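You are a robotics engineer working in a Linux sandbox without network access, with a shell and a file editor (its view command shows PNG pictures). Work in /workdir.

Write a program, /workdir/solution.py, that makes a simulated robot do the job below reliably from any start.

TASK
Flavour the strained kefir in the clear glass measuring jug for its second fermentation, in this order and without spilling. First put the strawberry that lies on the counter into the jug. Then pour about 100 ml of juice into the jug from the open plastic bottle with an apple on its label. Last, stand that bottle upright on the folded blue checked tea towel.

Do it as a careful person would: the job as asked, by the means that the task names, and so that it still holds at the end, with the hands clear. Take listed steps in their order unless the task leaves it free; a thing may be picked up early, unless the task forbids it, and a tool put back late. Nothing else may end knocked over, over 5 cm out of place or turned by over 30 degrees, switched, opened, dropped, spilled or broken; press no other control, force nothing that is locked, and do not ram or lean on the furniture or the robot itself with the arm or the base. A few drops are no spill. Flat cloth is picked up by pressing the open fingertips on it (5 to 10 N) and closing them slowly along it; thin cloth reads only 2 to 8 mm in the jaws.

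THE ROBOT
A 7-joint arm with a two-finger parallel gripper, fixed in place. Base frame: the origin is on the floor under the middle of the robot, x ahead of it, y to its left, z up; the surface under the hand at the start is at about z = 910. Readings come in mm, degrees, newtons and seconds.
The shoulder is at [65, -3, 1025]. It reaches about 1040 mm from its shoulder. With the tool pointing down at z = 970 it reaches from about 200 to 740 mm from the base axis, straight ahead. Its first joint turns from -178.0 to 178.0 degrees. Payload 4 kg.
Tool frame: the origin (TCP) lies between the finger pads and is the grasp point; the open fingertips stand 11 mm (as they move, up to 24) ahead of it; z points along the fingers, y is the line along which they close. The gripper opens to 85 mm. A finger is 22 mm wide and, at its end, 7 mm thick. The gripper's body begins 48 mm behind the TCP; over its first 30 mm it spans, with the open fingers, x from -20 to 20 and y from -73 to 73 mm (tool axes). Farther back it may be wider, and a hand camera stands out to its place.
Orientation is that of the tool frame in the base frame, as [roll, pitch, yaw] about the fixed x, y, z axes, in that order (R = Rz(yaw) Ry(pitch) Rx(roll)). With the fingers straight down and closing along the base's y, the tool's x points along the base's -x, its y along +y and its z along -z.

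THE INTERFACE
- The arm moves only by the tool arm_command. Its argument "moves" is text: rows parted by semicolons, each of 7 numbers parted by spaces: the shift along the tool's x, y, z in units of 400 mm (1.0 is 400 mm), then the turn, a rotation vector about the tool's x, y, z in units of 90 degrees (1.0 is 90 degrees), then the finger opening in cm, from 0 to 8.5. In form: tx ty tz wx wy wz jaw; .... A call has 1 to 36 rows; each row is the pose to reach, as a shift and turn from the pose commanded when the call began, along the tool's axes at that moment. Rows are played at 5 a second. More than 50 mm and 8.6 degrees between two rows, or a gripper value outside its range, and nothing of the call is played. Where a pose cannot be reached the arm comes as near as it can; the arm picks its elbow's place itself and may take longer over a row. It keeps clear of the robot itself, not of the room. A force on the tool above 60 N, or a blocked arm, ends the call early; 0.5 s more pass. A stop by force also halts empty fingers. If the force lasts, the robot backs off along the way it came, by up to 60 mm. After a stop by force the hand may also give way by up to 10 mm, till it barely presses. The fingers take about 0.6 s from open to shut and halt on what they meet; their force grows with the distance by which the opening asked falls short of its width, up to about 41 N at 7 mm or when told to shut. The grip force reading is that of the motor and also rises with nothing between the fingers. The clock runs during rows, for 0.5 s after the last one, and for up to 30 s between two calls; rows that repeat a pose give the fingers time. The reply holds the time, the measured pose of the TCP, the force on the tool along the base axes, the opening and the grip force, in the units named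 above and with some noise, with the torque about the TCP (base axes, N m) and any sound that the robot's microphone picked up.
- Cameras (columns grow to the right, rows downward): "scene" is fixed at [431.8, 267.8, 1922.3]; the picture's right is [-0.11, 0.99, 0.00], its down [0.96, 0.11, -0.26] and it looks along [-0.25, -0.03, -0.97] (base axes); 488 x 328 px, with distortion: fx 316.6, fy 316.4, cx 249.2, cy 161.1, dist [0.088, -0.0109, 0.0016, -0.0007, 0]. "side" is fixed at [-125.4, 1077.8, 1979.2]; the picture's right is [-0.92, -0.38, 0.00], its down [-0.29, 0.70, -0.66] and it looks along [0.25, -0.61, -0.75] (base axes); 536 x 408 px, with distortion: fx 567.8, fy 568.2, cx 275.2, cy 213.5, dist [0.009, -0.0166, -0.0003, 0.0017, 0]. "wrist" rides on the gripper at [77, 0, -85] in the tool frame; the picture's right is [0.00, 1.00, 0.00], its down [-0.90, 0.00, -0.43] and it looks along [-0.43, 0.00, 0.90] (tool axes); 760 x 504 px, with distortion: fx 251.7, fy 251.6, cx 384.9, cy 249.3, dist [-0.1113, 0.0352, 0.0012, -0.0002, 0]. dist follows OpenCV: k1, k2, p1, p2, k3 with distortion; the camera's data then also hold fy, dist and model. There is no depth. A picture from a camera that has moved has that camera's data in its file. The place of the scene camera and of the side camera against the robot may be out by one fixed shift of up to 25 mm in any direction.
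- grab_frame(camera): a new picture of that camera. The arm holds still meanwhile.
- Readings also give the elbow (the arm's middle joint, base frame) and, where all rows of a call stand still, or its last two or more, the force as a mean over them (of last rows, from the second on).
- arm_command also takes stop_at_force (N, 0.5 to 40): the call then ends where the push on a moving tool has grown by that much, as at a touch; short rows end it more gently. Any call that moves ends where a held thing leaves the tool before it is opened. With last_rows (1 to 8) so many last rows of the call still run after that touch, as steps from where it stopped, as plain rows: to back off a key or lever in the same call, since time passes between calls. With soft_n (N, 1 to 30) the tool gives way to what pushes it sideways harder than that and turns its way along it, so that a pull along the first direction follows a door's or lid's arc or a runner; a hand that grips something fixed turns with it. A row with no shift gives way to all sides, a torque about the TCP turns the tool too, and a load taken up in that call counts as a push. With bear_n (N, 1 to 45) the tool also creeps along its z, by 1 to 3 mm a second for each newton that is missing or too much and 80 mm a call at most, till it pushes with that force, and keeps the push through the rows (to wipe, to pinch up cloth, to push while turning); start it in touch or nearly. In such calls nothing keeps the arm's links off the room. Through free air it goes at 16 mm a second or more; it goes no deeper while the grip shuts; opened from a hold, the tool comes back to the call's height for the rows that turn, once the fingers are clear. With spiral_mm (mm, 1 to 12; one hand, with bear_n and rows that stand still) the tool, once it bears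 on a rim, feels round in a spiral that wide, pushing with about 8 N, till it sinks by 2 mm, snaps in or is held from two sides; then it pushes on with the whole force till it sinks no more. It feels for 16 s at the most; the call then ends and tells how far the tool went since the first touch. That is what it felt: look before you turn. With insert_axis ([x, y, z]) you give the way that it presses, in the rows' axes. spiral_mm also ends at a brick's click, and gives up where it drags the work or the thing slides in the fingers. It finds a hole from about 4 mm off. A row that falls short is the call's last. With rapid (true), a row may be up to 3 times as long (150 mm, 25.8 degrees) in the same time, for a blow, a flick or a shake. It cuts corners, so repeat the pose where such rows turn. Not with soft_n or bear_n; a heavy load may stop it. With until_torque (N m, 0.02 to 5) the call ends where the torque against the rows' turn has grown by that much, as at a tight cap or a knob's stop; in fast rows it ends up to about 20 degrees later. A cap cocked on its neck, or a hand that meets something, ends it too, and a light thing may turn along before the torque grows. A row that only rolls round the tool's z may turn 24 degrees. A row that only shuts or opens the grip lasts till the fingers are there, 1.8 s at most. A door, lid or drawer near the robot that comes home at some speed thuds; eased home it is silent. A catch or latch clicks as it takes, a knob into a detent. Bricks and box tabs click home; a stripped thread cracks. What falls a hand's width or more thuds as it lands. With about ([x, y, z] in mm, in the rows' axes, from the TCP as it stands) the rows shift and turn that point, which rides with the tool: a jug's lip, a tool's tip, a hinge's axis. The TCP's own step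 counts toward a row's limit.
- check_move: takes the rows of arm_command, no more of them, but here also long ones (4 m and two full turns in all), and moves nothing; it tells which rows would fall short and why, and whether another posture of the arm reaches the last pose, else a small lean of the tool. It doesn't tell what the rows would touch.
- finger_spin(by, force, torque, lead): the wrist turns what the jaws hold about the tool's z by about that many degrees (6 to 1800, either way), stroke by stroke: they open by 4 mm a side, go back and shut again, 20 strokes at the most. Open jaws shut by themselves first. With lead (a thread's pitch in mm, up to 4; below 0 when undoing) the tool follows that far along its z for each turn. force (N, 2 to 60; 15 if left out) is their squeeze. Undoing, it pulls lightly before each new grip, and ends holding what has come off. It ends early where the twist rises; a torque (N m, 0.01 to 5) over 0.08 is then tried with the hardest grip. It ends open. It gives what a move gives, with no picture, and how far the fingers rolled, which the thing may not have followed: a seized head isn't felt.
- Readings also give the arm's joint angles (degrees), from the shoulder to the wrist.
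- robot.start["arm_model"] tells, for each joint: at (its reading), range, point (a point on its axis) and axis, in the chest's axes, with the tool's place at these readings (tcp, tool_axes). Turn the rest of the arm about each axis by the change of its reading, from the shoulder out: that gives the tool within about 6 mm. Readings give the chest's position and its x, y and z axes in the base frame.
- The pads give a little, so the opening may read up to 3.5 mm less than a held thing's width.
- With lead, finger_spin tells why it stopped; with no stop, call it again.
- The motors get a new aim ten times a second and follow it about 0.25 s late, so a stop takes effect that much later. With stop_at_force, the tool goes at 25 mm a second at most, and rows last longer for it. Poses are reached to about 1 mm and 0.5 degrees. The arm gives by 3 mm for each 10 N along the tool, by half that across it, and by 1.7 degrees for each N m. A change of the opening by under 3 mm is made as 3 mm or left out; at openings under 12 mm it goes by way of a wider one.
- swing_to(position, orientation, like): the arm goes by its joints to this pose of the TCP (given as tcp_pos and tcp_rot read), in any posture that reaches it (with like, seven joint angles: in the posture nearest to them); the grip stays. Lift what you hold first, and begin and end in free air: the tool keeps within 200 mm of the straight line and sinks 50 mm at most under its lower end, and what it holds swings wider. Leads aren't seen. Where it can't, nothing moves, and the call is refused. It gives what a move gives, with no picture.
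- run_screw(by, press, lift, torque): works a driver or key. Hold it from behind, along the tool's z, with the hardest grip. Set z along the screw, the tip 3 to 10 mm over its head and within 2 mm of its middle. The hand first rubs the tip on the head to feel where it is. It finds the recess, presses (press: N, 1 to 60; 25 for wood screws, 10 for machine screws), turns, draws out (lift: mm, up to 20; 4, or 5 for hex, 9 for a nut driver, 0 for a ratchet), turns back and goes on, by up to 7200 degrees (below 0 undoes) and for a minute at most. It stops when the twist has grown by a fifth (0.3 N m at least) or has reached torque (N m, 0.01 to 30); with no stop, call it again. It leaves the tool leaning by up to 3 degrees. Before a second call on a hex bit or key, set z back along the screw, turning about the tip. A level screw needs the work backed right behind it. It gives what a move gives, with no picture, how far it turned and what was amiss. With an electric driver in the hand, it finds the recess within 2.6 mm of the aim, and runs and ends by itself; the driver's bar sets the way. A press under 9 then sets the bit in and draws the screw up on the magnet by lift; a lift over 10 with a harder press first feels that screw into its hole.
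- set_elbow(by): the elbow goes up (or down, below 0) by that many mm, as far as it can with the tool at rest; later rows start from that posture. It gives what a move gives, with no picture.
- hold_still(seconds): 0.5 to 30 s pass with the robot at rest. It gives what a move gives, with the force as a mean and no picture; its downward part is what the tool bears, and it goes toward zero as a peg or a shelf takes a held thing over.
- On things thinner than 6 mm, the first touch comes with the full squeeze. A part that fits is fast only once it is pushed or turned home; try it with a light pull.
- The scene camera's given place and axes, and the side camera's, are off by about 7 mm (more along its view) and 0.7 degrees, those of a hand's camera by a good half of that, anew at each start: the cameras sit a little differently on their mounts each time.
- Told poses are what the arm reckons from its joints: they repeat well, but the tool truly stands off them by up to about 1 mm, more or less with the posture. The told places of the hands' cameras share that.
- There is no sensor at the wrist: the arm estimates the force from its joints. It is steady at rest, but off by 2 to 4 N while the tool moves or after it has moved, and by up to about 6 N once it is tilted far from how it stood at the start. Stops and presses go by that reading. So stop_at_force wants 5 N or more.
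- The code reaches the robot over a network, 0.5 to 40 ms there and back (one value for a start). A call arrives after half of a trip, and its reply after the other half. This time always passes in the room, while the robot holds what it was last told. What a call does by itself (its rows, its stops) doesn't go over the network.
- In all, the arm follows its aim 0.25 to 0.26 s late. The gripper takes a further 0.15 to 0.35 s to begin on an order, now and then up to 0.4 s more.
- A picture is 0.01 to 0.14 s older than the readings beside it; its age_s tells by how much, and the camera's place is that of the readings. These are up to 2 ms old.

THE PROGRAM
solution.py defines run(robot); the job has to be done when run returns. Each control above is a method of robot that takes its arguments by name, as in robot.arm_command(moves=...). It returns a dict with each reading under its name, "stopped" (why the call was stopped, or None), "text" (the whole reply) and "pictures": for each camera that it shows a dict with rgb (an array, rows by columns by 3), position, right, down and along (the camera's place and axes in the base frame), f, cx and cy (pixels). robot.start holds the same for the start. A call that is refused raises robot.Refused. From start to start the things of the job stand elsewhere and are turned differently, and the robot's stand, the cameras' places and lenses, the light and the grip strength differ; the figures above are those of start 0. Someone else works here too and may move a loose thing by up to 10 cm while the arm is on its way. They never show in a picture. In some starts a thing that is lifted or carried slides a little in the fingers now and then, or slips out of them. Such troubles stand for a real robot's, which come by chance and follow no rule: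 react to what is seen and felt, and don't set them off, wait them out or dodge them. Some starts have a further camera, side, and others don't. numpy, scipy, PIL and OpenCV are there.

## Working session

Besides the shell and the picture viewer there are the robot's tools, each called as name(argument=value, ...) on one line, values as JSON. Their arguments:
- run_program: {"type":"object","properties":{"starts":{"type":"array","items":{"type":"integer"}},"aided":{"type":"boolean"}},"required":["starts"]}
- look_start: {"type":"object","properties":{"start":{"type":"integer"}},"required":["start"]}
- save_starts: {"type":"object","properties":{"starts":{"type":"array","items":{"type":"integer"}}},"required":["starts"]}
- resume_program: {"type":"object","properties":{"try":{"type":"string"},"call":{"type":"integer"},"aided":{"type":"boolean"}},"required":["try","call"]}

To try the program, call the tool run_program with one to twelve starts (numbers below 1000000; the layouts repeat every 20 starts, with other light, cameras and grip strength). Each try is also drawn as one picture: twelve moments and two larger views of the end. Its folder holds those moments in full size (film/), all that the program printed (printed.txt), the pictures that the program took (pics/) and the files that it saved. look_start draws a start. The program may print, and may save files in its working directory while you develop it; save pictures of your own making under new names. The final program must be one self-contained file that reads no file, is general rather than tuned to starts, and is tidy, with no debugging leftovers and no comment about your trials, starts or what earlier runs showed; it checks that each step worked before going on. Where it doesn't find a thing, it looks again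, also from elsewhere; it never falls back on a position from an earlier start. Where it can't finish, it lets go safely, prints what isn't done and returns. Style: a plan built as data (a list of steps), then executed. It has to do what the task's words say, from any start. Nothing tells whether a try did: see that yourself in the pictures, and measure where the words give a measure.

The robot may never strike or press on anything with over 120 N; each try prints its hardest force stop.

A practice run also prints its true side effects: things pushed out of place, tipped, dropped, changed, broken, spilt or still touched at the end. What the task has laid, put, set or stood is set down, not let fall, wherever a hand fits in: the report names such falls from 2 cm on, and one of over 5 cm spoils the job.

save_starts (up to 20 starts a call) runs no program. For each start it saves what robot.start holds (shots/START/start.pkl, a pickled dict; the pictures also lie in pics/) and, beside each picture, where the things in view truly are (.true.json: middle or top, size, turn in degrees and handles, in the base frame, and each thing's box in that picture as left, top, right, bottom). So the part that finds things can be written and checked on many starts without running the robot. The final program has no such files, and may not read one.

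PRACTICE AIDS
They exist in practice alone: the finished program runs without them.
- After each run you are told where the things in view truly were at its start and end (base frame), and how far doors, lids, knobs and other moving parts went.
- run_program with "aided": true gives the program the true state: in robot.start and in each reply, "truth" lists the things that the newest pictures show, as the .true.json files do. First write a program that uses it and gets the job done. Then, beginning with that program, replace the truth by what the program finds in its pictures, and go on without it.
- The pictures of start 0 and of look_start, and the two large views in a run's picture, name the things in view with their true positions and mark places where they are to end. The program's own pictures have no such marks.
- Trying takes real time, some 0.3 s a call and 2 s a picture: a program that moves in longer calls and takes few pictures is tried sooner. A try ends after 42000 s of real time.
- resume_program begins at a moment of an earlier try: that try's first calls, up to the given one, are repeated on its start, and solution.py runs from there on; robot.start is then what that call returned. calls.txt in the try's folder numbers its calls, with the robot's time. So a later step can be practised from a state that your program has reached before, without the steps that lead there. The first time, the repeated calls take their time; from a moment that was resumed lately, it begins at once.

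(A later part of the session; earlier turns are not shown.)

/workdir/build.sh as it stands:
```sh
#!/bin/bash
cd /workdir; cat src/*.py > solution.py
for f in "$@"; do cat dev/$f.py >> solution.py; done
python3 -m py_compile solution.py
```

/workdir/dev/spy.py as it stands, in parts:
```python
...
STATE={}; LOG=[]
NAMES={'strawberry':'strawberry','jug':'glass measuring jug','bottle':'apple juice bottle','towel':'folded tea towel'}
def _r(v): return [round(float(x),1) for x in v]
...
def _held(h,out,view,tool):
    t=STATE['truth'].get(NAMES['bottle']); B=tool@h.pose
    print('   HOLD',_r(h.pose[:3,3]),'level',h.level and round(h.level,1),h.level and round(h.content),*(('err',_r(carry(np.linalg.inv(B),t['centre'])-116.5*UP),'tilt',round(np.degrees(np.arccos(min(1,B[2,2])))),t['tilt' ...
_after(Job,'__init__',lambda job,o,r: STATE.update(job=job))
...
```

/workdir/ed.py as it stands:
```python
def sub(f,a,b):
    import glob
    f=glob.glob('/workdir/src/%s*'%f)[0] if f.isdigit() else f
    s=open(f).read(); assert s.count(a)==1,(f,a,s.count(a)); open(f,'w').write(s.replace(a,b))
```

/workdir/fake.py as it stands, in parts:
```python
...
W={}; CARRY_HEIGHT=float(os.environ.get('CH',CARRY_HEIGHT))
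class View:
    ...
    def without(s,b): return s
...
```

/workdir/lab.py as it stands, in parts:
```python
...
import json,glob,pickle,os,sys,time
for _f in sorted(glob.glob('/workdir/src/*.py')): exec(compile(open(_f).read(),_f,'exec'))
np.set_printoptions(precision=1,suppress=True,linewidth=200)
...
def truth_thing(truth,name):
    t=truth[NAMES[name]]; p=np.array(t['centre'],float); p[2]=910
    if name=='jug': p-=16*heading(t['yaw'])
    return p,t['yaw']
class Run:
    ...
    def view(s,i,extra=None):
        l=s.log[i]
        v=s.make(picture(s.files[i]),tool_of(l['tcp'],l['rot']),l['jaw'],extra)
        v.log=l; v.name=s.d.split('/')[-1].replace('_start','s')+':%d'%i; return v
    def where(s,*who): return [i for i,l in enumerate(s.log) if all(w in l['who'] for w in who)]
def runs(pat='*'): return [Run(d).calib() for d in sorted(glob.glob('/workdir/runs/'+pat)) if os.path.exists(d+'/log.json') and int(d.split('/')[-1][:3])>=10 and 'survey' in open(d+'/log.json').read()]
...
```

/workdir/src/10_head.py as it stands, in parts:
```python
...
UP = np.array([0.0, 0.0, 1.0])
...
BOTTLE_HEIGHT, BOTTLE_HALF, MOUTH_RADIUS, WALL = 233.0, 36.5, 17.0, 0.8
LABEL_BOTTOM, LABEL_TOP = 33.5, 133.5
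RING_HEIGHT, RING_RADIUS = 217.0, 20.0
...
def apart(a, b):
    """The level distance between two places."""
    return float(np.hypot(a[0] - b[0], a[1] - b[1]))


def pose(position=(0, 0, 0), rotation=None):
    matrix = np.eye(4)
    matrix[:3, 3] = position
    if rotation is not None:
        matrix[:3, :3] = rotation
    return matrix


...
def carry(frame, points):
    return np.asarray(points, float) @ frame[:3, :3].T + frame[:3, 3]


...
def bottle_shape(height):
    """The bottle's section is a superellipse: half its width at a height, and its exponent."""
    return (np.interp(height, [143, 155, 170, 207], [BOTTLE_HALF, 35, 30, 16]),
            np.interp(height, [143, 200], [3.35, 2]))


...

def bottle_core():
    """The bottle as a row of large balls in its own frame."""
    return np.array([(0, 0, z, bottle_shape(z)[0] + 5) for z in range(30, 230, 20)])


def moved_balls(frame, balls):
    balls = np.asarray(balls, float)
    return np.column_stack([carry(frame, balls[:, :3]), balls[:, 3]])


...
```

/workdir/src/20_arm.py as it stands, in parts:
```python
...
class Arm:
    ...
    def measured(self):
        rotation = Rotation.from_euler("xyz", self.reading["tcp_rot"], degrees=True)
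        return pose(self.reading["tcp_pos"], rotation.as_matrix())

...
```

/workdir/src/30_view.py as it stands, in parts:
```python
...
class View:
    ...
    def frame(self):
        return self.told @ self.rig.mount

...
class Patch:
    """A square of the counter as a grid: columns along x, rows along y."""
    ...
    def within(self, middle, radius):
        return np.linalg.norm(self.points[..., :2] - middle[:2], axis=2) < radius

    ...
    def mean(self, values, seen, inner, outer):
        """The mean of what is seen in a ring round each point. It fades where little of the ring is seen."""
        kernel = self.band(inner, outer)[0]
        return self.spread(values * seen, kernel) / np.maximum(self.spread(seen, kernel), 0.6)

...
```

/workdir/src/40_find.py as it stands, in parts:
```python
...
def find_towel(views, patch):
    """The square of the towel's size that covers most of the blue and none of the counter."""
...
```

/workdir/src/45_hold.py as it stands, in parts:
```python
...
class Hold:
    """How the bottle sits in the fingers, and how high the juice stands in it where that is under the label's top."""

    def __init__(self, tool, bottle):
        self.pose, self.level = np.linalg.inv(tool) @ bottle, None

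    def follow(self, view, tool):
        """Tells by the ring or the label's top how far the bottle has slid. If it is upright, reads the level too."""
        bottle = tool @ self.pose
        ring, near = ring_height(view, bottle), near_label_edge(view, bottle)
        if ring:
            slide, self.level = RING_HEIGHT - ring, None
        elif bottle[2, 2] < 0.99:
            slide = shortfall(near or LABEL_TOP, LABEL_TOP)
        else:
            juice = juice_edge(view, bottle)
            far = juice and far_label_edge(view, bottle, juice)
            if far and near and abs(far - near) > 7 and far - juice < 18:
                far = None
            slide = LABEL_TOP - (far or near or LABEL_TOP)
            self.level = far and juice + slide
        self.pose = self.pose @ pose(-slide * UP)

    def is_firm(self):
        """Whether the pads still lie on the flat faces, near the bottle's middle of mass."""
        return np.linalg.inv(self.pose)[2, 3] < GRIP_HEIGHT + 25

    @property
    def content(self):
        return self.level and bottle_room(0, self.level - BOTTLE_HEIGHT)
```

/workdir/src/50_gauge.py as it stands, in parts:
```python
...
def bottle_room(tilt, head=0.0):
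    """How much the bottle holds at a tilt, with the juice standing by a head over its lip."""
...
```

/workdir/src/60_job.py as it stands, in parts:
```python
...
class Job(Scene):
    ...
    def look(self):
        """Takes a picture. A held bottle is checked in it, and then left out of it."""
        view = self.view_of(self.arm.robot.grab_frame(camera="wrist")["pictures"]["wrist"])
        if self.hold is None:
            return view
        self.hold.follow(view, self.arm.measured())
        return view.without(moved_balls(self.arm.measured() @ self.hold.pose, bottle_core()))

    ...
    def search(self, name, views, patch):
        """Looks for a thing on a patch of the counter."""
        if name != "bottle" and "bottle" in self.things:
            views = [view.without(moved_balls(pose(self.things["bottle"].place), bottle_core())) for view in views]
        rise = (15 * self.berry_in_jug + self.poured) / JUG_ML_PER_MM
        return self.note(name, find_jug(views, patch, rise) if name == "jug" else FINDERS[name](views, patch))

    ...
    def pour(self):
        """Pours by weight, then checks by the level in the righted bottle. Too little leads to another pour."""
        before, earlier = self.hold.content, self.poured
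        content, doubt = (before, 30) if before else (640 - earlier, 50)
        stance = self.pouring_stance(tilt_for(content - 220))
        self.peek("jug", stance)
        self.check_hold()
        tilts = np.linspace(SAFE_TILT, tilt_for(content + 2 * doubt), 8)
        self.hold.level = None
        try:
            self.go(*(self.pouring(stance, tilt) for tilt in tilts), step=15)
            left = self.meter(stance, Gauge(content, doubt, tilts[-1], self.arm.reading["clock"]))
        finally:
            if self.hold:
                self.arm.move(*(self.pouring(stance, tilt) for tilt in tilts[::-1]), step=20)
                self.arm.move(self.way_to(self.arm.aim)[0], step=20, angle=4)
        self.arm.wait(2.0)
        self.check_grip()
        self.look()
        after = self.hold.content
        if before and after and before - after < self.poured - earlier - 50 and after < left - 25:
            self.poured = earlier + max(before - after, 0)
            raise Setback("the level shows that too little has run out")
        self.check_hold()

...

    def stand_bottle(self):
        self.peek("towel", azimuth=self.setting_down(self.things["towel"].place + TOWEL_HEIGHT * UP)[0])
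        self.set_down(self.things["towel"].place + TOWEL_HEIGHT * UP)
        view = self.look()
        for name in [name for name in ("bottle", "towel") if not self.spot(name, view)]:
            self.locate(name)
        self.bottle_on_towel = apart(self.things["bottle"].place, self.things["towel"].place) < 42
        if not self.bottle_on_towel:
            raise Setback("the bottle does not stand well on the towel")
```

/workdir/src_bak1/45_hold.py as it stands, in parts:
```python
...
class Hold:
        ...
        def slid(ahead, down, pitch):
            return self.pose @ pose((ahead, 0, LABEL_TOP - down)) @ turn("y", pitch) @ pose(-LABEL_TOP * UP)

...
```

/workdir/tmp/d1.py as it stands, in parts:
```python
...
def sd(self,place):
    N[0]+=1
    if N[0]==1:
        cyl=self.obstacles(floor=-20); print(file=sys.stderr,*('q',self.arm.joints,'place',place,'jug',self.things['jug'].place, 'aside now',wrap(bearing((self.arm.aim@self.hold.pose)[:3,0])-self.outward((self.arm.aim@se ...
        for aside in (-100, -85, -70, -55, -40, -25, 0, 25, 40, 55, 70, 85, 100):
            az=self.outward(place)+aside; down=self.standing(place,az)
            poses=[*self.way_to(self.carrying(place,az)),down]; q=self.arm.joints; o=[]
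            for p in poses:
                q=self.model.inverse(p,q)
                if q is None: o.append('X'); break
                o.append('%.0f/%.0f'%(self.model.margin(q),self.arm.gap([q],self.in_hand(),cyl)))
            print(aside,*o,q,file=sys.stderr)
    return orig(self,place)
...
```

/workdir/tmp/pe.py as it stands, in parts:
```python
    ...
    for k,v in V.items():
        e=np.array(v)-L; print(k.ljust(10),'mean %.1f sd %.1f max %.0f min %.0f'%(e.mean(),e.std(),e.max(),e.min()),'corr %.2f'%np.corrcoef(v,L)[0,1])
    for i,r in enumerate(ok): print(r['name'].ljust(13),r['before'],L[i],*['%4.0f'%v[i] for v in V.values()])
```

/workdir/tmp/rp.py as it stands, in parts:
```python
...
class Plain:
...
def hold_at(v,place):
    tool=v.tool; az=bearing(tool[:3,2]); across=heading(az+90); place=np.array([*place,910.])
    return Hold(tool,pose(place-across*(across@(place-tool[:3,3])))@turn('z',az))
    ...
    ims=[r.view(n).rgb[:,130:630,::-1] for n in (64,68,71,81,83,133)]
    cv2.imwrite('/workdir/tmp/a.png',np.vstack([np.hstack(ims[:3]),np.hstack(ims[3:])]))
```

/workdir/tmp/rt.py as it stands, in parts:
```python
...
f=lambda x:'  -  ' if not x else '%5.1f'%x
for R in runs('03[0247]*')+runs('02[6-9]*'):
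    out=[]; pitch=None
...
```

```bash
cd /workdir && cp src/45_hold.py tmp/hold_old.py && python3 - <<'EOF'
from ed import sub
sub('10','''def bottle_core():
    """The bottle as a row of large balls in its own frame."""
    return np.array([(0, 0, z, bottle_shape(z)[0] + 5) for z in range(30, 230, 20)])''','''def bottle_core(top):
    """The bottle up to a height as a row of large balls in its own frame."""
    return np.array([(0, 0, z, bottle_shape(z)[0] + 5) for z in np.arange(30, top, 20)])''')
sub('60','''moved_balls(self.arm.measured() @ self.hold.pose, bottle_core()))''','''moved_balls(self.arm.measured() @ self.hold.pose, bottle_core(LABEL_TOP)))''')
sub('60','''A held bottle is checked in it, and then left out of it."""''','''A held bottle is checked in it, and then its body is left out of it."""''')
sub('60','''            views = [view.without(moved_balls(pose(self.things["bottle"].place), bottle_core())) for view in views]
''','''            bottle = moved_balls(pose(self.things["bottle"].place), bottle_core(RING_HEIGHT))
            views = [view.without(bottle) for view in views]
''')
sub('60','''        self.hold.level = None
''','''        self.hold.level = self.hold.content = None
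''')
sub('45','''    """How the bottle sits in the fingers, and how high the juice stands in it where that is under the label's top."""

    def __init__(self, tool, bottle):
        self.pose, self.level = np.linalg.inv(tool) @ bottle, None

    def follow(self, view, tool):
        """Tells by the ring or the label's top how far the bottle has slid. If it is upright, reads the level too."""
''','''    """How the bottle sits in the fingers, how high the juice stands in it, and how much juice that is."""

    def __init__(self, tool, bottle):
        self.pose, self.level, self.content = np.linalg.inv(tool) @ bottle, None, None

    def follow(self, view, tool):
        """Tells by the ring, the label's top or the juice's edge how far the bottle has slid.

        The content counts as known only where the label's top shows above the juice in the upright bottle.
        """
''')
sub('45','''            slide, self.level = RING_HEIGHT - ring, None
''','''            slide, self.level, self.content = RING_HEIGHT - ring, None, None
''')
sub('45','''            slide = LABEL_TOP - (far or near or LABEL_TOP)
            self.level = far and juice + slide
''','''            marks = [(LABEL_TOP, far)] if far else [(LABEL_TOP, near), (self.level, juice)]
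            slide = max((was - now for was, now in marks if was and now), default=0.0)
            self.level = juice + slide if juice else self.level
            self.content = far and bottle_room(0, self.level - BOTTLE_HEIGHT)
''')
sub('45','''

    @property
    def content(self):
        return self.level and bottle_room(0, self.level - BOTTLE_HEIGHT)''','')
sub('dev/spy.py',"h.level and round(h.content)","h.content and round(h.content)")
EOF
tail -42 src/45*; cat > tmp/ru.py <<'EOF'
import sys; sys.path.insert(0,'/workdir')
from lab import *
New=Hold; exec(open('/workdir/tmp/hold_old.py').read()); Old=Hold
E={0:[],1:[]}
for R in runs('03[02347]*')+runs('02[6-9]*'):
    hs=None; out=[]; poured=0; worst=0
    for i,l in enumerate(R.log):
        if not l['held']: hs=None; continue
        v=R.view(i)
        if hs is None: hs=[C(v.tool,v.tool@np.array(l['held'])) for C in (Old,New)]; out.append('[p%d]'%round(np.degrees(np.arcsin(abs(l['held'][2][2])))))
        if l['poured']!=poured: poured=l['poured']; hs[0].level=hs[1].level=hs[1].content=None
        for h in hs: h.follow(v,v.tool)
        if 'apple juice bottle' not in l['now']: continue
        e=[(carry(np.linalg.inv(v.tool@h.pose),l['truth']['apple juice bottle']['centre'])-116.5*UP)[2] for h in hs]
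        for k in (0,1): E[k].append(e[k])
        worst=max(worst,abs(e[0]-e[1])); out.append('%.0f/%.0f'%tuple(e))
    if worst>1: print(R.d.split('/')[-1].replace('_start','s').ljust(8),*out)
for k in E: e=np.abs(E[k]); print(k,len(e),'mean %.2f'%e.mean(),'>6:',(e>6).sum(),'max %.0f'%e.max())
print('towel peeks')
for R in runs('03[02347]*')+runs('02[6-9]*'):
    for i in R.where('peek','stand_bottle')[:2]:
        v=R.view(i); H=np.array(v.log['held']); t=truth_thing(v.log['truth'],'towel')[0]; es=[]
        for top in (217,133.5):
            patch=Patch(t,270,1.5,910); patch.wanted=patch.within(t,130)
            f=find_towel([v.without(moved_balls(v.tool@H,bottle_core(top)))],patch); es.append(f and round(apart(f.place,t)))
        print(v.name,*es,end=' | ')
EOF
python3 tmp/ru.py
```

```text
def ring_height(view, bottle):
    """The height at which the near side of the neck's ring shows, or None. It comes into view after a long slide."""
    heights, axis = np.arange(RING_HEIGHT - 120, RING_HEIGHT + 60, 0.5), bottle[:3, 2]
    arc = carry(bottle, (RING_RADIUS - 1) * np.array([heading(angle) for angle in range(120, 241, 5)]))
    yellow = ring_colour(view) ** 2
    band = np.minimum(*(contrast(view, yellow, np.outer(heights, axis), arc, [way * axis]) for way in (-5, 5)))
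    return heights[np.argmax(band)] if band.max() > 0.38 else None


class Hold:
    """How the bottle sits in the fingers, how high the juice stands in it, and how much juice that is."""

    def __init__(self, tool, bottle):
        self.pose, self.level, self.content = np.linalg.inv(tool) @ bottle, None, None

    def follow(self, view, tool):
        """Tells by the ring, the label's top or the juice's edge how far the bottle has slid.

        The content counts as known only where the label's top shows above the juice in the upright bottle.
        """
        bottle = tool @ self.pose
        ring, near = ring_height(view, bottle), near_label_edge(view, bottle)
        if ring:
            slide, self.level, self.content = RING_HEIGHT - ring, None, None
        elif bottle[2, 2] < 0.99:
            slide = shortfall(near or LABEL_TOP, LABEL_TOP)
        else:
            juice = juice_edge(view, bottle)
            far = juice and far_label_edge(view, bottle, juice)
            if far and near and abs(far - near) > 7 and far - juice < 18:
                far = None
            marks = [(LABEL_TOP, far)] if far else [(LABEL_TOP, near), (self.level, juice)]
            slide = max((was - now for was, now in marks if was and now), default=0.0)
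            self.level = juice + slide if juice else self.level
            self.content = far and bottle_room(0, self.level - BOTTLE_HEIGHT)
        self.pose = self.pose @ pose(-slide * UP)

    def is_firm(self):
        """Whether the pads still lie on the flat faces, near the bottle's middle of mass."""
        return np.linalg.inv(self.pose)[2, 3] < GRIP_HEIGHT + 25
030s41   [p18] -2/-2 -0/-0 -0/-0 -0/-0 -3/-3 -3/-3 -3/-3 -2/-2 -7/-2
032s102  [p10] 0/0 [p10] 1/1 -1/-1 3/3 -1/-1 8/8 7/7 8/10
032s21   [p18] 0/0 -0/-0 2/2 -0/-0 -3/-3 -1/-1 -6/-2
033s109  [p26] -0/-0 -1/-1 -2/-2 [p18] 0/0 -0/-0 1/1 -0/-0 -1/-1 -4/-1 -1/-1
034s104  [p26] 0/0 0/0 -0/-0 0/0 -0/-0 -5/-1 -0/-0
037s211  [p26] -1/-1 -0/-0 -7/-7 -10/-10 -10/-10 -17/-5 -17/-5 [p10] 4/4 2/2 2/2 1/1 -1/-1 1/1 1/1
037s216  [p26] -1/-1 -7/1 -7/1 -7/2 -7/2 -11/1 -11/-0 [p10] 2/2 [p18] 4/4 3/3 3/3 -1/-1 -12/-12 2/2 1/1
026s15   [p26] -3/-3 -3/-1 -3/-0 -0/-0 -2/-2 -1/-1 -1/-1
026s29   [p26] -1/-1 -1/-1 3/3 -1/-1 4/4 4/1 0/-1
028s36   [p26] -1/-1 -0/1 0/2 -0/-0 -3/-3 -1/-1 -0/-0
0 322 mean 1.84 >6: 27 max 17
1 322 mean 1.58 >6: 18 max 15
towel peeks
030s22:28 2 2 | 030s22:29 4 4 | 030s35:45 5 4 | 030s35:46 4 4 | 030s41:32 15 2 | 030s41:33 3 2 | 030s76:30 5 5 | 030s76:31 2 2 | 032s102:25 5 5 | 032s109:19 1 1 | 032s21:19 1 2 | 033s102:27 5 5 | 033s104:27 2 3 | 033s109:27 1 3 | 034s104:19 2 2 | 034s108:19 5 5 | 034s11:19 2 2 | 034s28:19 6 6 | 037s211:36 5 5 | 037s216:42 3 3 | 026s10:18 1 2 | 026s12:18 6 5 | 026s14:18 4 5 | 026s15:18 1 1 | 026s17:18 2 3 | 026s18:18 3 3 | 026s19:18 3 2 | 026s29:18 4 4 | 027s13:20 3 3 | 027s20:18 4 4 | 027s21:26 4 3 | 027s28:18 6 6 | 027s47:26 7 7 | 027s58:18 3 3 | 027s65:18 3 3 | 028s13:18 3 4 | 028s31:18 4 5 | 028s33:18 4 5 | 028s36:18 2 3 | 028s37:18 3 3 | 028s56:18 2 2 | 029s26:27 5 5 |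 029s27:29 6 6 | 
```

```bash
cd /workdir && grep -n "level\|content\|bottle_core" fake.py | head; ./build.sh && (timeout 500 python3 fake.py 1 11 15 16 2>&1 | tail -12); awk 'length>120' solution.py | wc -l; cp solution.py final_v2.py; md5sum solution.py
```

```text
16:    def __init__(s,tool,bottle): s.pose=np.linalg.inv(tool)@bottle; s.n=0; s.level=None
18:        s.level=W['level']-W['fake'].ml/4.6; s.n+=1
22:    def content(s): return s.level and bottle_room(0,s.level-BOTTLE_HEIGHT)
32:        W['level']=110+k*2; s.ml=0; W['fake']=s; s.c0=bottle_room(0,W['level']-BOTTLE_HEIGHT)+(k%3-1)*25
    for k in (map(int,sys.argv[1:]) if len(sys.argv)>1 else range(20)): trial(k)
                                                                        ~~~~~^^^
  File "/workdir/fake.py", line 73, in trial
    with contextlib.redirect_stdout(b): run(f)
                                        ~~~^^^
  File "/workdir/src/70_plan.py", line 30, in run
    step.action(job)
    ~~~~~~~~~~~^^^^^
  File "/workdir/src/60_job.py", line 277, in pour
    self.hold.level = self.hold.content = None
                      ^^^^^^^^^^^^^^^^^
AttributeError: property 'content' of 'Hold' object has no setter
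0
1f973e210f00d726f232ce2cf577ced3  solution.py
```

```bash
cd /workdir && sed -n 14,24p fake.py && python3 - <<'EOF'
s=open('/workdir/fake.py').read()
s=s.replace("    @property\n    def content(s): return s.level and bottle_room(0,s.level-BOTTLE_HEIGHT)\n","")
s=s.replace("s.n=0; s.level=None","s.n=0; s.level=s.content=None").replace("s.level=W['level']-W['fake'].ml/4.6; s.n+=1","s.level=W['level']-W['fake'].ml/4.6; s.content=bottle_room(0,s.level-BOTTLE_HEIGHT); s.n+=1")
open('/workdir/fake.py','w').write(s)
EOF
timeout 550 python3 fake.py 2>&1 | tail -24 | cut -c1-200
```

```text
def track_bottle(v,near,s): return truth('bottle')
class Hold:
    def __init__(s,tool,bottle): s.pose=np.linalg.inv(tool)@bottle; s.n=0; s.level=None
    def follow(s,*a):
        s.level=W['level']-W['fake'].ml/4.6; s.n+=1
        if s.n==2: s.pose=s.pose@pose(-float(os.environ.get('SLIDE',0))*UP)
    def is_firm(s): return True
    @property
    def content(s): return s.level and bottle_room(0,s.level-BOTTLE_HEIGHT)
class Fake:
    class Refused(Exception): pass
0 t=139 cpu=3.5 m=15 ml=106 REF0 straw 2(36) straw 9(78) jug 2(96) bottl 5(18) bottl 10(123)[10.  1.  0.] pour 6(7) down 14(16) bottl 0(6) down 15(16) Done: the strawberry is in the jug, about 100
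1 t=136 cpu=3.9 m=14 ml=109 REF0 straw 10(36) straw 2(89) jug 1(99) bottl 10(30) bottl 22(98)[18.  4.  0.] pour 7(10) down 9(26) bottl 3(6) down 5(24) Done: the strawberry is in the jug, about 100
2 t=129 cpu=3.9 m=14 ml=110 REF0 straw 3(33) straw 2(174) jug 2(83) bottl 10(26) bottl 15(90)[10.  7.  1.] pour 6(16) down 8(28) bottl 0(7) down 10(14) Done: the strawberry is in the jug, about 99
3 t=127 cpu=3.7 m=14 ml=106 REF0 straw 2(29) straw 24(51) jug 1(99) bottl 2(29) bottl 5(162)[10.  1.  0.] pour 7(10) down 14(12) bottl 0(5) down 16(12) Done: the strawberry is in the jug, about 100
4 t=131 cpu=3.6 m=10 ml=109 REF0 straw 2(39) straw 1(124) jug 1(74) bottl 2(30) bottl 22(90)[26.  4.  0.] pour 6(16) down 4(19) bottl 0(9) down 6(19) Done: the strawberry is in the jug, about 100
5 t=131 cpu=3.5 m=11 ml=110 REF0 straw 1(40) straw 3(137) jug 1(93) bottl 10(30) bottl 14(105)[18.  4.  0.] pour 7(13) down 26(14) bottl 8(4) down 9(14) Done: the strawberry is in the jug, about 99
6 t=131 cpu=3.4 m=12 ml=105 REF0 straw 2(38) straw 20(54) jug 1(99) bottl 11(23) bottl 6(111)[10.  1.  0.] pour 6(7) down 11(17) bottl 0(6) down 12(17) Done: the strawberry is in the jug, about 100
7 t=131 cpu=3.8 m=17 ml=108 REF0 straw 2(40) straw 1(142) jug 1(83) bottl 2(29) bottl 9(153)[18.  1.  0.] pour 6(17) down 4(21) bottl 0(8) down 5(20) Done: the strawberry is in the jug, about 99
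8 t=126 cpu=3.5 m=14 ml=114 REF0 straw 47(20) straw 68(5) jug 1(94) bottl 10(24) bottl 6(135)[10.  1.  0.] pour 6(11) down 4(26) bottl 0(8) down 6(15) Done: the strawberry is in the jug, about 100
9 t=131 cpu=3.1 m=16 ml=105 REF0 straw 31(23) straw 75(5) jug 2(73) bottl 2(29) bottl 47(45)[26.  1.  0.] pour 6(15) down 4(19) bottl 0(9) down 5(22) Done: the strawberry is in the jug, about 99
10 t=131 cpu=3.7 m=12 ml=108 REF1 straw 2(36) straw 22(89) jug 17(23) bottl 2(29) bottl 5(147)[10.  1.  0.] pour 5(18) down 4(26) bottl 0(7) down 5(23) Done: the strawberry is in the jug, about 99
11 t=127 cpu=3.7 m=16 ml=110 REF0 straw 31(25) straw 54(4) jug 1(88) bottl 12(24) bottl 20(102)[26.  4.  0.] pour 7(12) down 6(25) bottl 3(9) down 5(28) Done: the strawberry is in the jug, about 99
12 t=134 cpu=4.1 m=10 ml=106 REF0 straw 3(36) straw 1(144) jug 6(70) bottl 9(29) bottl 5(156)[10.  1.  0.] pour 5(17) down 3(22) bottl 0(7) down 4(22) Done: the strawberry is in the jug, about 100
13 t=134 cpu=4.0 m=17 ml=108 REF0 straw 1(34) straw 2(146) jug 4(69) bottl 2(29) bottl 5(162)[10.  1.  0.] pour 8(10) down 32(3) bottl 28(5) down 4(12) Done: the strawberry is in the jug, about 99
14 t=120 cpu=3.6 m=17 ml=113 REF0 straw 2(40) straw 5(111) jug 1(81) bottl 2(29) bottl 7(75)[10.  4.  1.] pour 6(16) down 10(14) bottl 1(5) down 5(14) Done: the strawberry is in the jug, about 99
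15 t=133 cpu=3.8 m=7 ml=105 REF0 straw 11(32) straw 3(100) jug 17(23) bottl 2(23) bottl 35(53)[18.  4.  0.] pour 17(17) down 5(21) bottl 0(8) down 7(16) Done: the strawberry is in the jug, about 99
16 t=130 cpu=3.2 m=4 ml=107 REF0 straw 3(30) straw 2(118) jug 1(85) bottl 2(27) bottl 81(24)[26.  4.  0.] pour 7(14) down 8(12) bottl 0(8) down 7(18) Done: the strawberry is in the jug, about 99
17 t=127 cpu=4.0 m=9 ml=111 REF0 straw 2(42) straw 2(157) jug 1(92) bottl 3(29) bottl 6(150)[10.  1.  1.] pour 6(11) down 32(2) bottl 0(6) down 33(2) Done: the strawberry is in the jug, about 100
18 t=125 cpu=4.6 m=9 ml=105 REF0 straw 2(30) straw 40(21) jug 14(28) bottl 2(29) bottl 8(112)[10.  4.  1.] pour 5(18) down 4(18) bottl 0(6) down 6(18) Done: the strawberry is in the jug, about 99
19 t=125 cpu=4.0 m=18 ml=108 REF0 straw 10(40) straw 34(34) jug 1(91) bottl 3(29) bottl 9(126)[10.  4.  0.] pour 6(10) down 6(21) bottl 0(8) down 8(21) Done: the strawberry is in the jug, about 99
```

run_program(starts=[231,236,221,224,228,229,233,235,222,227])

```text
start 231: the program ran to its end; ended at 157 s after 100 calls; force stops 0; side effects: none; picture: runs/039_start231/film.png
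truly, at the start (base frame, mm): strawberry middle [599.0, -288.0, 925.0], turned -27.0 degrees; glass measuring jug middle [574.0, -76.0, 958.0], turned -83.0 degrees; apple juice bottle middle [506.0, -325.0, 1026.0], turned 169.0 degrees; folded tea towel middle [454.0, 331.0, 918.0], turned -89.0 degrees
truly, at the end (base frame, mm): strawberry middle [551.0, -77.0, 962.0], turned -3.0 degrees; glass measuring jug middle [574.0, -76.0, 958.0], turned -83.0 degrees; apple juice bottle middle [454.0, 331.0, 1043.0], turned -101.0 degrees; folded tea towel middle [454.0, 331.0, 918.0], turned -89.0 degrees; small glass bowl middle [730.0, 320.0, 939.0], turned -90.0 degrees; kitchen scale tare button middle [647.0, 450.0, 929.0], slid to -0.0 (shut 0.0, open 2.0)
truly, parts that move: kitchen scale tare button slides from 0 (shut) to 2 (open) mm: -0 at the start, -0 to -0 on the way, -0 at the end; dial turns from 0 (shut) to 355 (open) degrees: 0 at the start, 0 to 0 on the way, 0 at the end
Done: the strawberry is in the jug, about 100 ml of juice are poured, and the bottle stands on the towel.

start 236: the program ran to its end; ended at 147 s after 99 calls; force stops 0; side effects: none; picture: runs/039_start236/film.png
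truly, at the start (base frame, mm): strawberry middle [316.0, 248.0, 925.0], turned -147.0 degrees; glass measuring jug middle [519.0, 298.0, 958.0], turned 44.0 degrees; apple juice bottle middle [561.0, 125.0, 1026.0], turned -62.0 degrees; folded tea towel middle [232.0, 359.0, 918.0], turned -32.0 degrees; kitchen scale tare button middle [139.0, 705.0, 929.0], slid to -0.0 (shut 0.0, open 2.0)
truly, at the end (base frame, mm): strawberry middle [485.0, 272.0, 961.0], turned -136.0 degrees; glass measuring jug middle [519.0, 298.0, 958.0], turned 44.0 degrees; apple juice bottle middle [230.0, 359.0, 1043.0], turned 32.0 degrees; folded tea towel middle [232.0, 359.0, 918.0], turned -32.0 degrees
truly, parts that move: kitchen scale tare button slides from 0 (shut) to 2 (open) mm: -0 at the start, -0 to -0 on the way, -0 at the end; left middle cupboard door turns from 0 (shut) to 108 (open) degrees: 0 at the start, 0 to 0 on the way, 0 at the end
Done: the strawberry is in the jug, about 102 ml of juice are poured, and the bottle stands on the towel.

start 221: the program ran to its end; ended at 171 s after 111 calls; force stops 0; side effects: none; picture: runs/039_start221/film.png
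truly, at the start (base frame, mm): strawberry middle [600.0, 178.0, 925.0], turned 17.0 degrees; glass measuring jug middle [412.0, 259.0, 958.0], turned 77.0 degrees; apple juice bottle middle [604.0, -56.0, 1026.0], turned 8.0 degrees; folded tea towel middle [201.0, 540.0, 918.0], turned 85.0 degrees
truly, at the end (base frame, mm): strawberry middle [435.0, 250.0, 959.0], turned 50.0 degrees; glass measuring jug middle [412.0, 259.0, 958.0], turned 77.0 degrees; apple juice bottle middle [202.0, 539.0, 1043.0], turned -155.0 degrees; folded tea towel middle [201.0, 540.0, 918.0], turned 85.0 degrees; small glass bowl middle [325.0, 707.0, 939.0], turned -45.0 degrees; kitchen scale tare button middle [174.0, 741.0, 929.0], slid to -0.0 (shut 0.0, open 2.0); white plastic strainer middle [531.0, 663.0, 919.0], turned -45.0 degrees
truly, parts that move: right unit drawer slides from 0 (shut) to 475 (open) mm: 0 at the start, 0 to 0 on the way, 0 at the end; top left unit drawer slides from 0 (shut) to 475 (open) mm: 0 at the start, 0 to 0 on the way, 0 at the end; dial turns from 0 (shut) to 355 (open) degrees: 0 at the start, 0 to 0 on the way, 0 at the end; kitchen scale tare button slides from 0 (shut) to 2 (open) mm: -0 at the start, -0 to -0 on the way, -0 at the end
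Done: the strawberry is in the jug, about 99 ml of juice are poured, and the bottle stands on the towel.

start 224: the program ran to its end; ended at 160 s after 104 calls; force stops 0; side effects: none; picture: runs/039_start224/film.png
truly, at the start (base frame, mm): strawberry middle [541.0, -33.0, 925.0], turned -160.0 degrees; glass measuring jug middle [515.0, 359.0, 958.0], turned 80.0 degrees; apple juice bottle middle [610.0, 106.0, 1026.0], turned -57.0 degrees; folded tea towel middle [227.0, 393.0, 918.0], turned -35.0 degrees
truly, at the end (base frame, mm): strawberry middle [536.0, 359.0, 959.0], turned -81.0 degrees; glass measuring jug middle [515.0, 359.0, 958.0], turned 80.0 degrees; apple juice bottle middle [226.0, 392.0, 1043.0], turned 23.0 degrees; folded tea towel middle [227.0, 393.0, 918.0], turned -35.0 degrees
truly, parts that move: right middle cupboard door turns from 0 (shut) to 108 (open) degrees: 0 at the start, 0 to 0 on the way, 0 at the end; kitchen scale tare button slides from 0 (shut) to 2 (open) mm: -0 at the start, -0 to -0 on the way, -0 at the end
Done: the strawberry is in the jug, about 100 ml of juice are poured, and the bottle stands on the towel.

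start 228: the program ran to its end; ended at 156 s after 100 calls; force stops 0; side effects: none; picture: runs/039_start228/film.png
truly, at the start (base frame, mm): strawberry middle [542.0, -451.0, 925.0], turned 67.0 degrees; glass measuring jug middle [519.0, -142.0, 958.0], turned 72.0 degrees; apple juice bottle middle [448.0, -430.0, 1026.0], turned -77.0 degrees; folded tea towel middle [404.0, 314.0, 918.0], turned -128.0 degrees
truly, at the end (base frame, mm): strawberry middle [494.0, -139.0, 960.0], turned 130.0 degrees; glass measuring jug middle [519.0, -142.0, 958.0], turned 72.0 degrees; apple juice bottle middle [408.0, 316.0, 1043.0], turned -1.0 degrees; folded tea towel middle [404.0, 314.0, 918.0], turned -128.0 degrees; kitchen scale tare button middle [597.0, 350.0, 929.0], slid to -0.0 (shut 0.0, open 2.0); small glass bowl middle [680.0, 220.0, 939.0], turned -90.0 degrees; kitchen scale middle [680.0, 410.0, 919.0], turned -87.0 degrees
truly, parts that move: kitchen scale tare button slides from 0 (shut) to 2 (open) mm: -0 at the start, -0 to -0 on the way, -0 at the end; dial turns from 0 (shut) to 355 (open) degrees: 0 at the start, 0 to 0 on the way, 0 at the end; top left unit drawer slides from 0 (shut) to 475 (open) mm: 0 at the start, 0 to 0 on the way, 0 at the end; kettle switch turns from 0 (shut) to 14 (open) degrees: 0 at the start, 0 to 0 on the way, 0 at the end; second left unit drawer slides from 0 (shut) to 475 (open) mm: 0 at the start, 0 to 0 on the way, 0 at the end
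Done: the strawberry is in the jug, about 100 ml of juice are poured, and the bottle stands on the towel.

start 229: the program ran to its end; ended at 158 s after 99 calls; force stops 0; side effects: none; picture: runs/039_start229/film.png
truly, at the start (base frame, mm): strawberry middle [716.0, 135.0, 925.0], turned -141.0 degrees; glass measuring jug middle [546.0, 323.0, 958.0], turned 15.0 degrees; apple juice bottle middle [646.0, 189.0, 1026.0], turned 49.0 degrees; folded tea towel middle [328.0, 419.0, 918.0], turned 108.0 degrees
truly, at the end (base frame, mm): strawberry middle [523.0, 294.0, 961.0], turned -173.0 degrees; glass measuring jug middle [546.0, 323.0, 958.0], turned 15.0 degrees; apple juice bottle middle [331.0, 418.0, 1043.0], turned 94.0 degrees; folded tea towel middle [328.0, 419.0, 918.0], turned 108.0 degrees; small glass bowl middle [360.0, 672.0, 939.0], turned -45.0 degrees
truly, parts that move: kitchen scale tare button slides from 0 (shut) to 2 (open) mm: -0 at the start, -0 to -0 on the way, -0 at the end
Done: the strawberry is in the jug, about 99 ml of juice are poured, and the bottle stands on the towel.

start 233: the program ran to its end; ended at 161 s after 102 calls; force stops 0; side effects: none; picture: runs/039_start233/film.png
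truly, at the start (base frame, mm): strawberry middle [606.0, -8.0, 925.0], turned 120.0 degrees; glass measuring jug middle [314.0, 517.0, 958.0], turned 166.0 degrees; apple juice bottle middle [575.0, 185.0, 1026.0], turned -115.0 degrees; folded tea towel middle [94.0, 633.0, 918.0], turned 152.0 degrees
truly, at the end (base frame, mm): strawberry middle [305.0, 527.0, 961.0], turned -125.0 degrees; glass measuring jug middle [314.0, 517.0, 958.0], turned 166.0 degrees; apple juice bottle middle [95.0, 631.0, 1043.0], turned 25.0 degrees; folded tea towel middle [94.0, 633.0, 918.0], turned 152.0 degrees; kitchen scale tare button middle [209.0, 776.0, 929.0], slid to -0.0 (shut 0.0, open 2.0); small glass bowl middle [360.0, 743.0, 939.0], turned -45.0 degrees; kitchen scale middle [226.0, 877.0, 919.0], turned -42.0 degrees
truly, parts that move: right unit drawer slides from 0 (shut) to 475 (open) mm: 0 at the start, 0 to 0 on the way, 0 at the end; right middle cupboard door turns from 0 (shut) to 108 (open) degrees: 0 at the start, 0 to 0 on the way, 0 at the end; kitchen scale tare button slides from 0 (shut) to 2 (open) mm: -0 at the start, -0 to -0 on the way, -0 at the end; top left unit drawer slides from 0 (shut) to 475 (open) mm: 0 at the start, 0 to 0 on the way, 0 at the end; dial turns from 0 (shut) to 355 (open) degrees: 0 at the start, 0 to 0 on the way, 0 at the end; kettle switch turns from 0 (shut) to 14 (open) degrees: 0 at the start, 0 to 0 on the way, 0 at the end; second left unit drawer slides from 0 (shut) to 475 (open) mm: 0 at the start, 0 to 0 on the way, 0 at the end
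Done: the strawberry is in the jug, about 100 ml of juice are poured, and the bottle stands on the towel.

start 235: the program ran to its end; ended at 160 s after 104 calls; force stops 0; side effects: none; picture: runs/039_start235/film.png
truly, at the start (base frame, mm): strawberry middle [529.0, 238.0, 925.0], turned -125.0 degrees; glass measuring jug middle [429.0, 554.0, 958.0], turned 147.0 degrees; apple juice bottle middle [540.0, 92.0, 1026.0], turned 4.0 degrees; folded tea towel middle [351.0, 299.0, 918.0], turned 133.0 degrees
truly, at the end (base frame, mm): strawberry middle [463.0, 564.0, 960.0], turned -66.0 degrees; glass measuring jug middle [429.0, 554.0, 958.0], turned 147.0 degrees; apple juice bottle middle [351.0, 296.0, 1043.0], turned 19.0 degrees; folded tea towel middle [351.0, 299.0, 918.0], turned 133.0 degrees
truly, parts that move: kitchen scale tare button slides from 0 (shut) to 2 (open) mm: -0 at the start, -0 to -0 on the way, -0 at the end
Done: the strawberry is in the jug, about 102 ml of juice are poured, and the bottle stands on the towel.

start 222: the program ran to its end; ended at 154 s after 99 calls; force stops 0; side effects: none; picture: runs/039_start222/film.png
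truly, at the start (base frame, mm): strawberry middle [381.0, -1.0, 925.0], turned 106.0 degrees; glass measuring jug middle [610.0, -92.0, 958.0], turned -66.0 degrees; apple juice bottle middle [513.0, -448.0, 1026.0], turned 41.0 degrees; folded tea towel middle [439.0, 194.0, 918.0], turned -116.0 degrees
truly, at the end (base frame, mm): strawberry middle [624.0, -60.0, 960.0], turned 127.0 degrees; glass measuring jug middle [610.0, -92.0, 958.0], turned -66.0 degrees; apple juice bottle middle [439.0, 199.0, 1043.0], turned 66.0 degrees; folded tea towel middle [439.0, 194.0, 918.0], turned -116.0 degrees; kitchen scale tare button middle [647.0, 401.0, 929.0], slid to -0.0 (shut 0.0, open 2.0)
truly, parts that move: right unit drawer slides from 0 (shut) to 475 (open) mm: 0 at the start, 0 to 0 on the way, 0 at the end; kitchen scale tare button slides from 0 (shut) to 2 (open) mm: -0 at the start, -0 to -0 on the way, -0 at the end; top left unit drawer slides from 0 (shut) to 475 (open) mm: 0 at the start, 0 to 0 on the way, 0 at the end; dial turns from 0 (shut) to 355 (open) degrees: 0 at the start, 0 to 0 on the way, 0 at the end
Done: the strawberry is in the jug, about 100 ml of juice are poured, and the bottle stands on the towel.

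start 227: the program ran to its end; ended at 165 s after 107 calls; force stops 0; side effects: none; picture: runs/039_start227/film.png
truly, at the start (base frame, mm): strawberry middle [466.0, 84.0, 925.0], turned 24.0 degrees; glass measuring jug middle [431.0, 422.0, 958.0], turned 56.0 degrees; apple juice bottle middle [590.0, 1.0, 1026.0], turned -55.0 degrees; folded tea towel middle [113.0, 515.0, 918.0], turned -131.0 degrees
truly, at the end (base frame, mm): strawberry middle [409.0, 414.0, 957.0], turned 104.0 degrees; glass measuring jug middle [431.0, 422.0, 958.0], turned 56.0 degrees; apple juice bottle middle [118.0, 512.0, 1043.0], turned 127.0 degrees; folded tea towel middle [113.0, 515.0, 918.0], turned -131.0 degrees; small glass bowl middle [325.0, 707.0, 939.0], turned -45.0 degrees; kitchen scale tare button middle [174.0, 741.0, 929.0], slid to -0.0 (shut 0.0, open 2.0)
truly, parts that move: right middle cupboard door turns from 0 (shut) to 108 (open) degrees: 0 at the start, 0 to 0 on the way, 0 at the end; top left unit drawer slides from 0 (shut) to 475 (open) mm: 0 at the start, 0 to 0 on the way, 0 at the end; dial turns from 0 (shut) to 355 (open) degrees: 0 at the start, 0 to 0 on the way, 0 at the end; kitchen scale tare button slides from 0 (shut) to 2 (open) mm: -0 at the start, -0 to -0 on the way, -0 at the end
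Done: the strawberry is in the jug, about 99 ml of juice are poured, and the bottle stands on the towel.
```

```bash
cd /workdir; cat > tmp/rv.py <<'EOF'
import sys,re; sys.path.insert(0,'/workdir/tmp')
from rp import *
B={231:(506,-325),236:(561,125),221:(604,-56),224:(610,106),228:(448,-430),229:(646,189),233:(575,185),235:(540,92),222:(513,-448),227:(590,1)}
Z={231:962,236:961,221:959,224:959,228:960,229:961,233:961,235:960,222:960,227:957}
tiles=[]
for k,p in B.items():
    r=Plain('039_start%d'%k); h=hold_at(r.view(r.no[16]),p); cs=[]; gs=[]
    for i,n in enumerate(r.no[16:-1]):
        v=r.view(n)
        if i==3: h.level=h.content=None
        h.follow(v,v.tool); cs.append(h.content and round(h.content)); gs.append(round(np.linalg.inv(h.pose)[2,3]))
    be=[c for c in cs[:2] if c]; af=[c for c in cs[3:] if c]
    print(k,len(r.no),'content',cs,'fall',be and af and round(np.mean(be)-np.median(af)),'berry rise ml',round((Z[k]-946)*6.9),'grip heights',gs)
    f=cv2.imread(r.d+'/film.png')[600:,:640]; f=cv2.resize(f[:,20:620],(480,320)); cv2.putText(f,str(k),(5,22),0,.8,(255,255,255),2); tiles.append(f)
tiles+=[np.zeros_like(tiles[0])]*2
cv2.imwrite('/workdir/tmp/a.png',np.vstack([np.hstack(tiles[i:i+3]) for i in range(0,12,3)]))
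EOF
python3 tmp/rv.py; cmp solution.py final_v2.py && echo same
```

```text
231 24 content [None, None, None, 577, 577, 573, 574] fall [] berry rise ml 110 grip heights [92, 92, 92, 91, 96, 92, 91]
236 24 content [513, 513, 513, 416, 416, 416, 416] fall 97 berry rise ml 104 grip heights [89, 89, 93, 97, 97, 104, 104]
221 24 content [None, None, None, 549, 549, 543, None] fall [] berry rise ml 90 grip heights [87, 87, 95, 102, 102, 102, 102]
224 24 content [489, 484, 484, 400, 400, 413, 403] fall 85 berry rise ml 90 grip heights [89, 89, 92, 89, 89, 90, 90]
228 24 content [None, None, None, 569, 569, 560, 559] fall [] berry rise ml 97 grip heights [88, 88, 88, 92, 93, 96, 96]
229 24 content [None, 564, 564, 523, 523, 519, None] fall 41 berry rise ml 104 grip heights [86, 82, 87, 88, 98, 95, 96]
233 24 content [537, 534, 534, 441, 441, 441, 440] fall 94 berry rise ml 104 grip heights [88, 88, 90, 88, 89, 88, 88]
235 24 content [551, 554, 554, 448, 448, 452, 449] fall 104 berry rise ml 97 grip heights [89, 90, 96, 92, 96, 96, 95]
222 24 content [499, 500, 500, 408, 408, 403, 409] fall 92 berry rise ml 97 grip heights [89, 90, 91, 89, 91, 89, 90]
227 24 content [None, None, None, 519, 519, 523, 512] fall [] berry rise ml 76 grip heights [90, 93, 109, 105, 117, 113, 111]
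same
```

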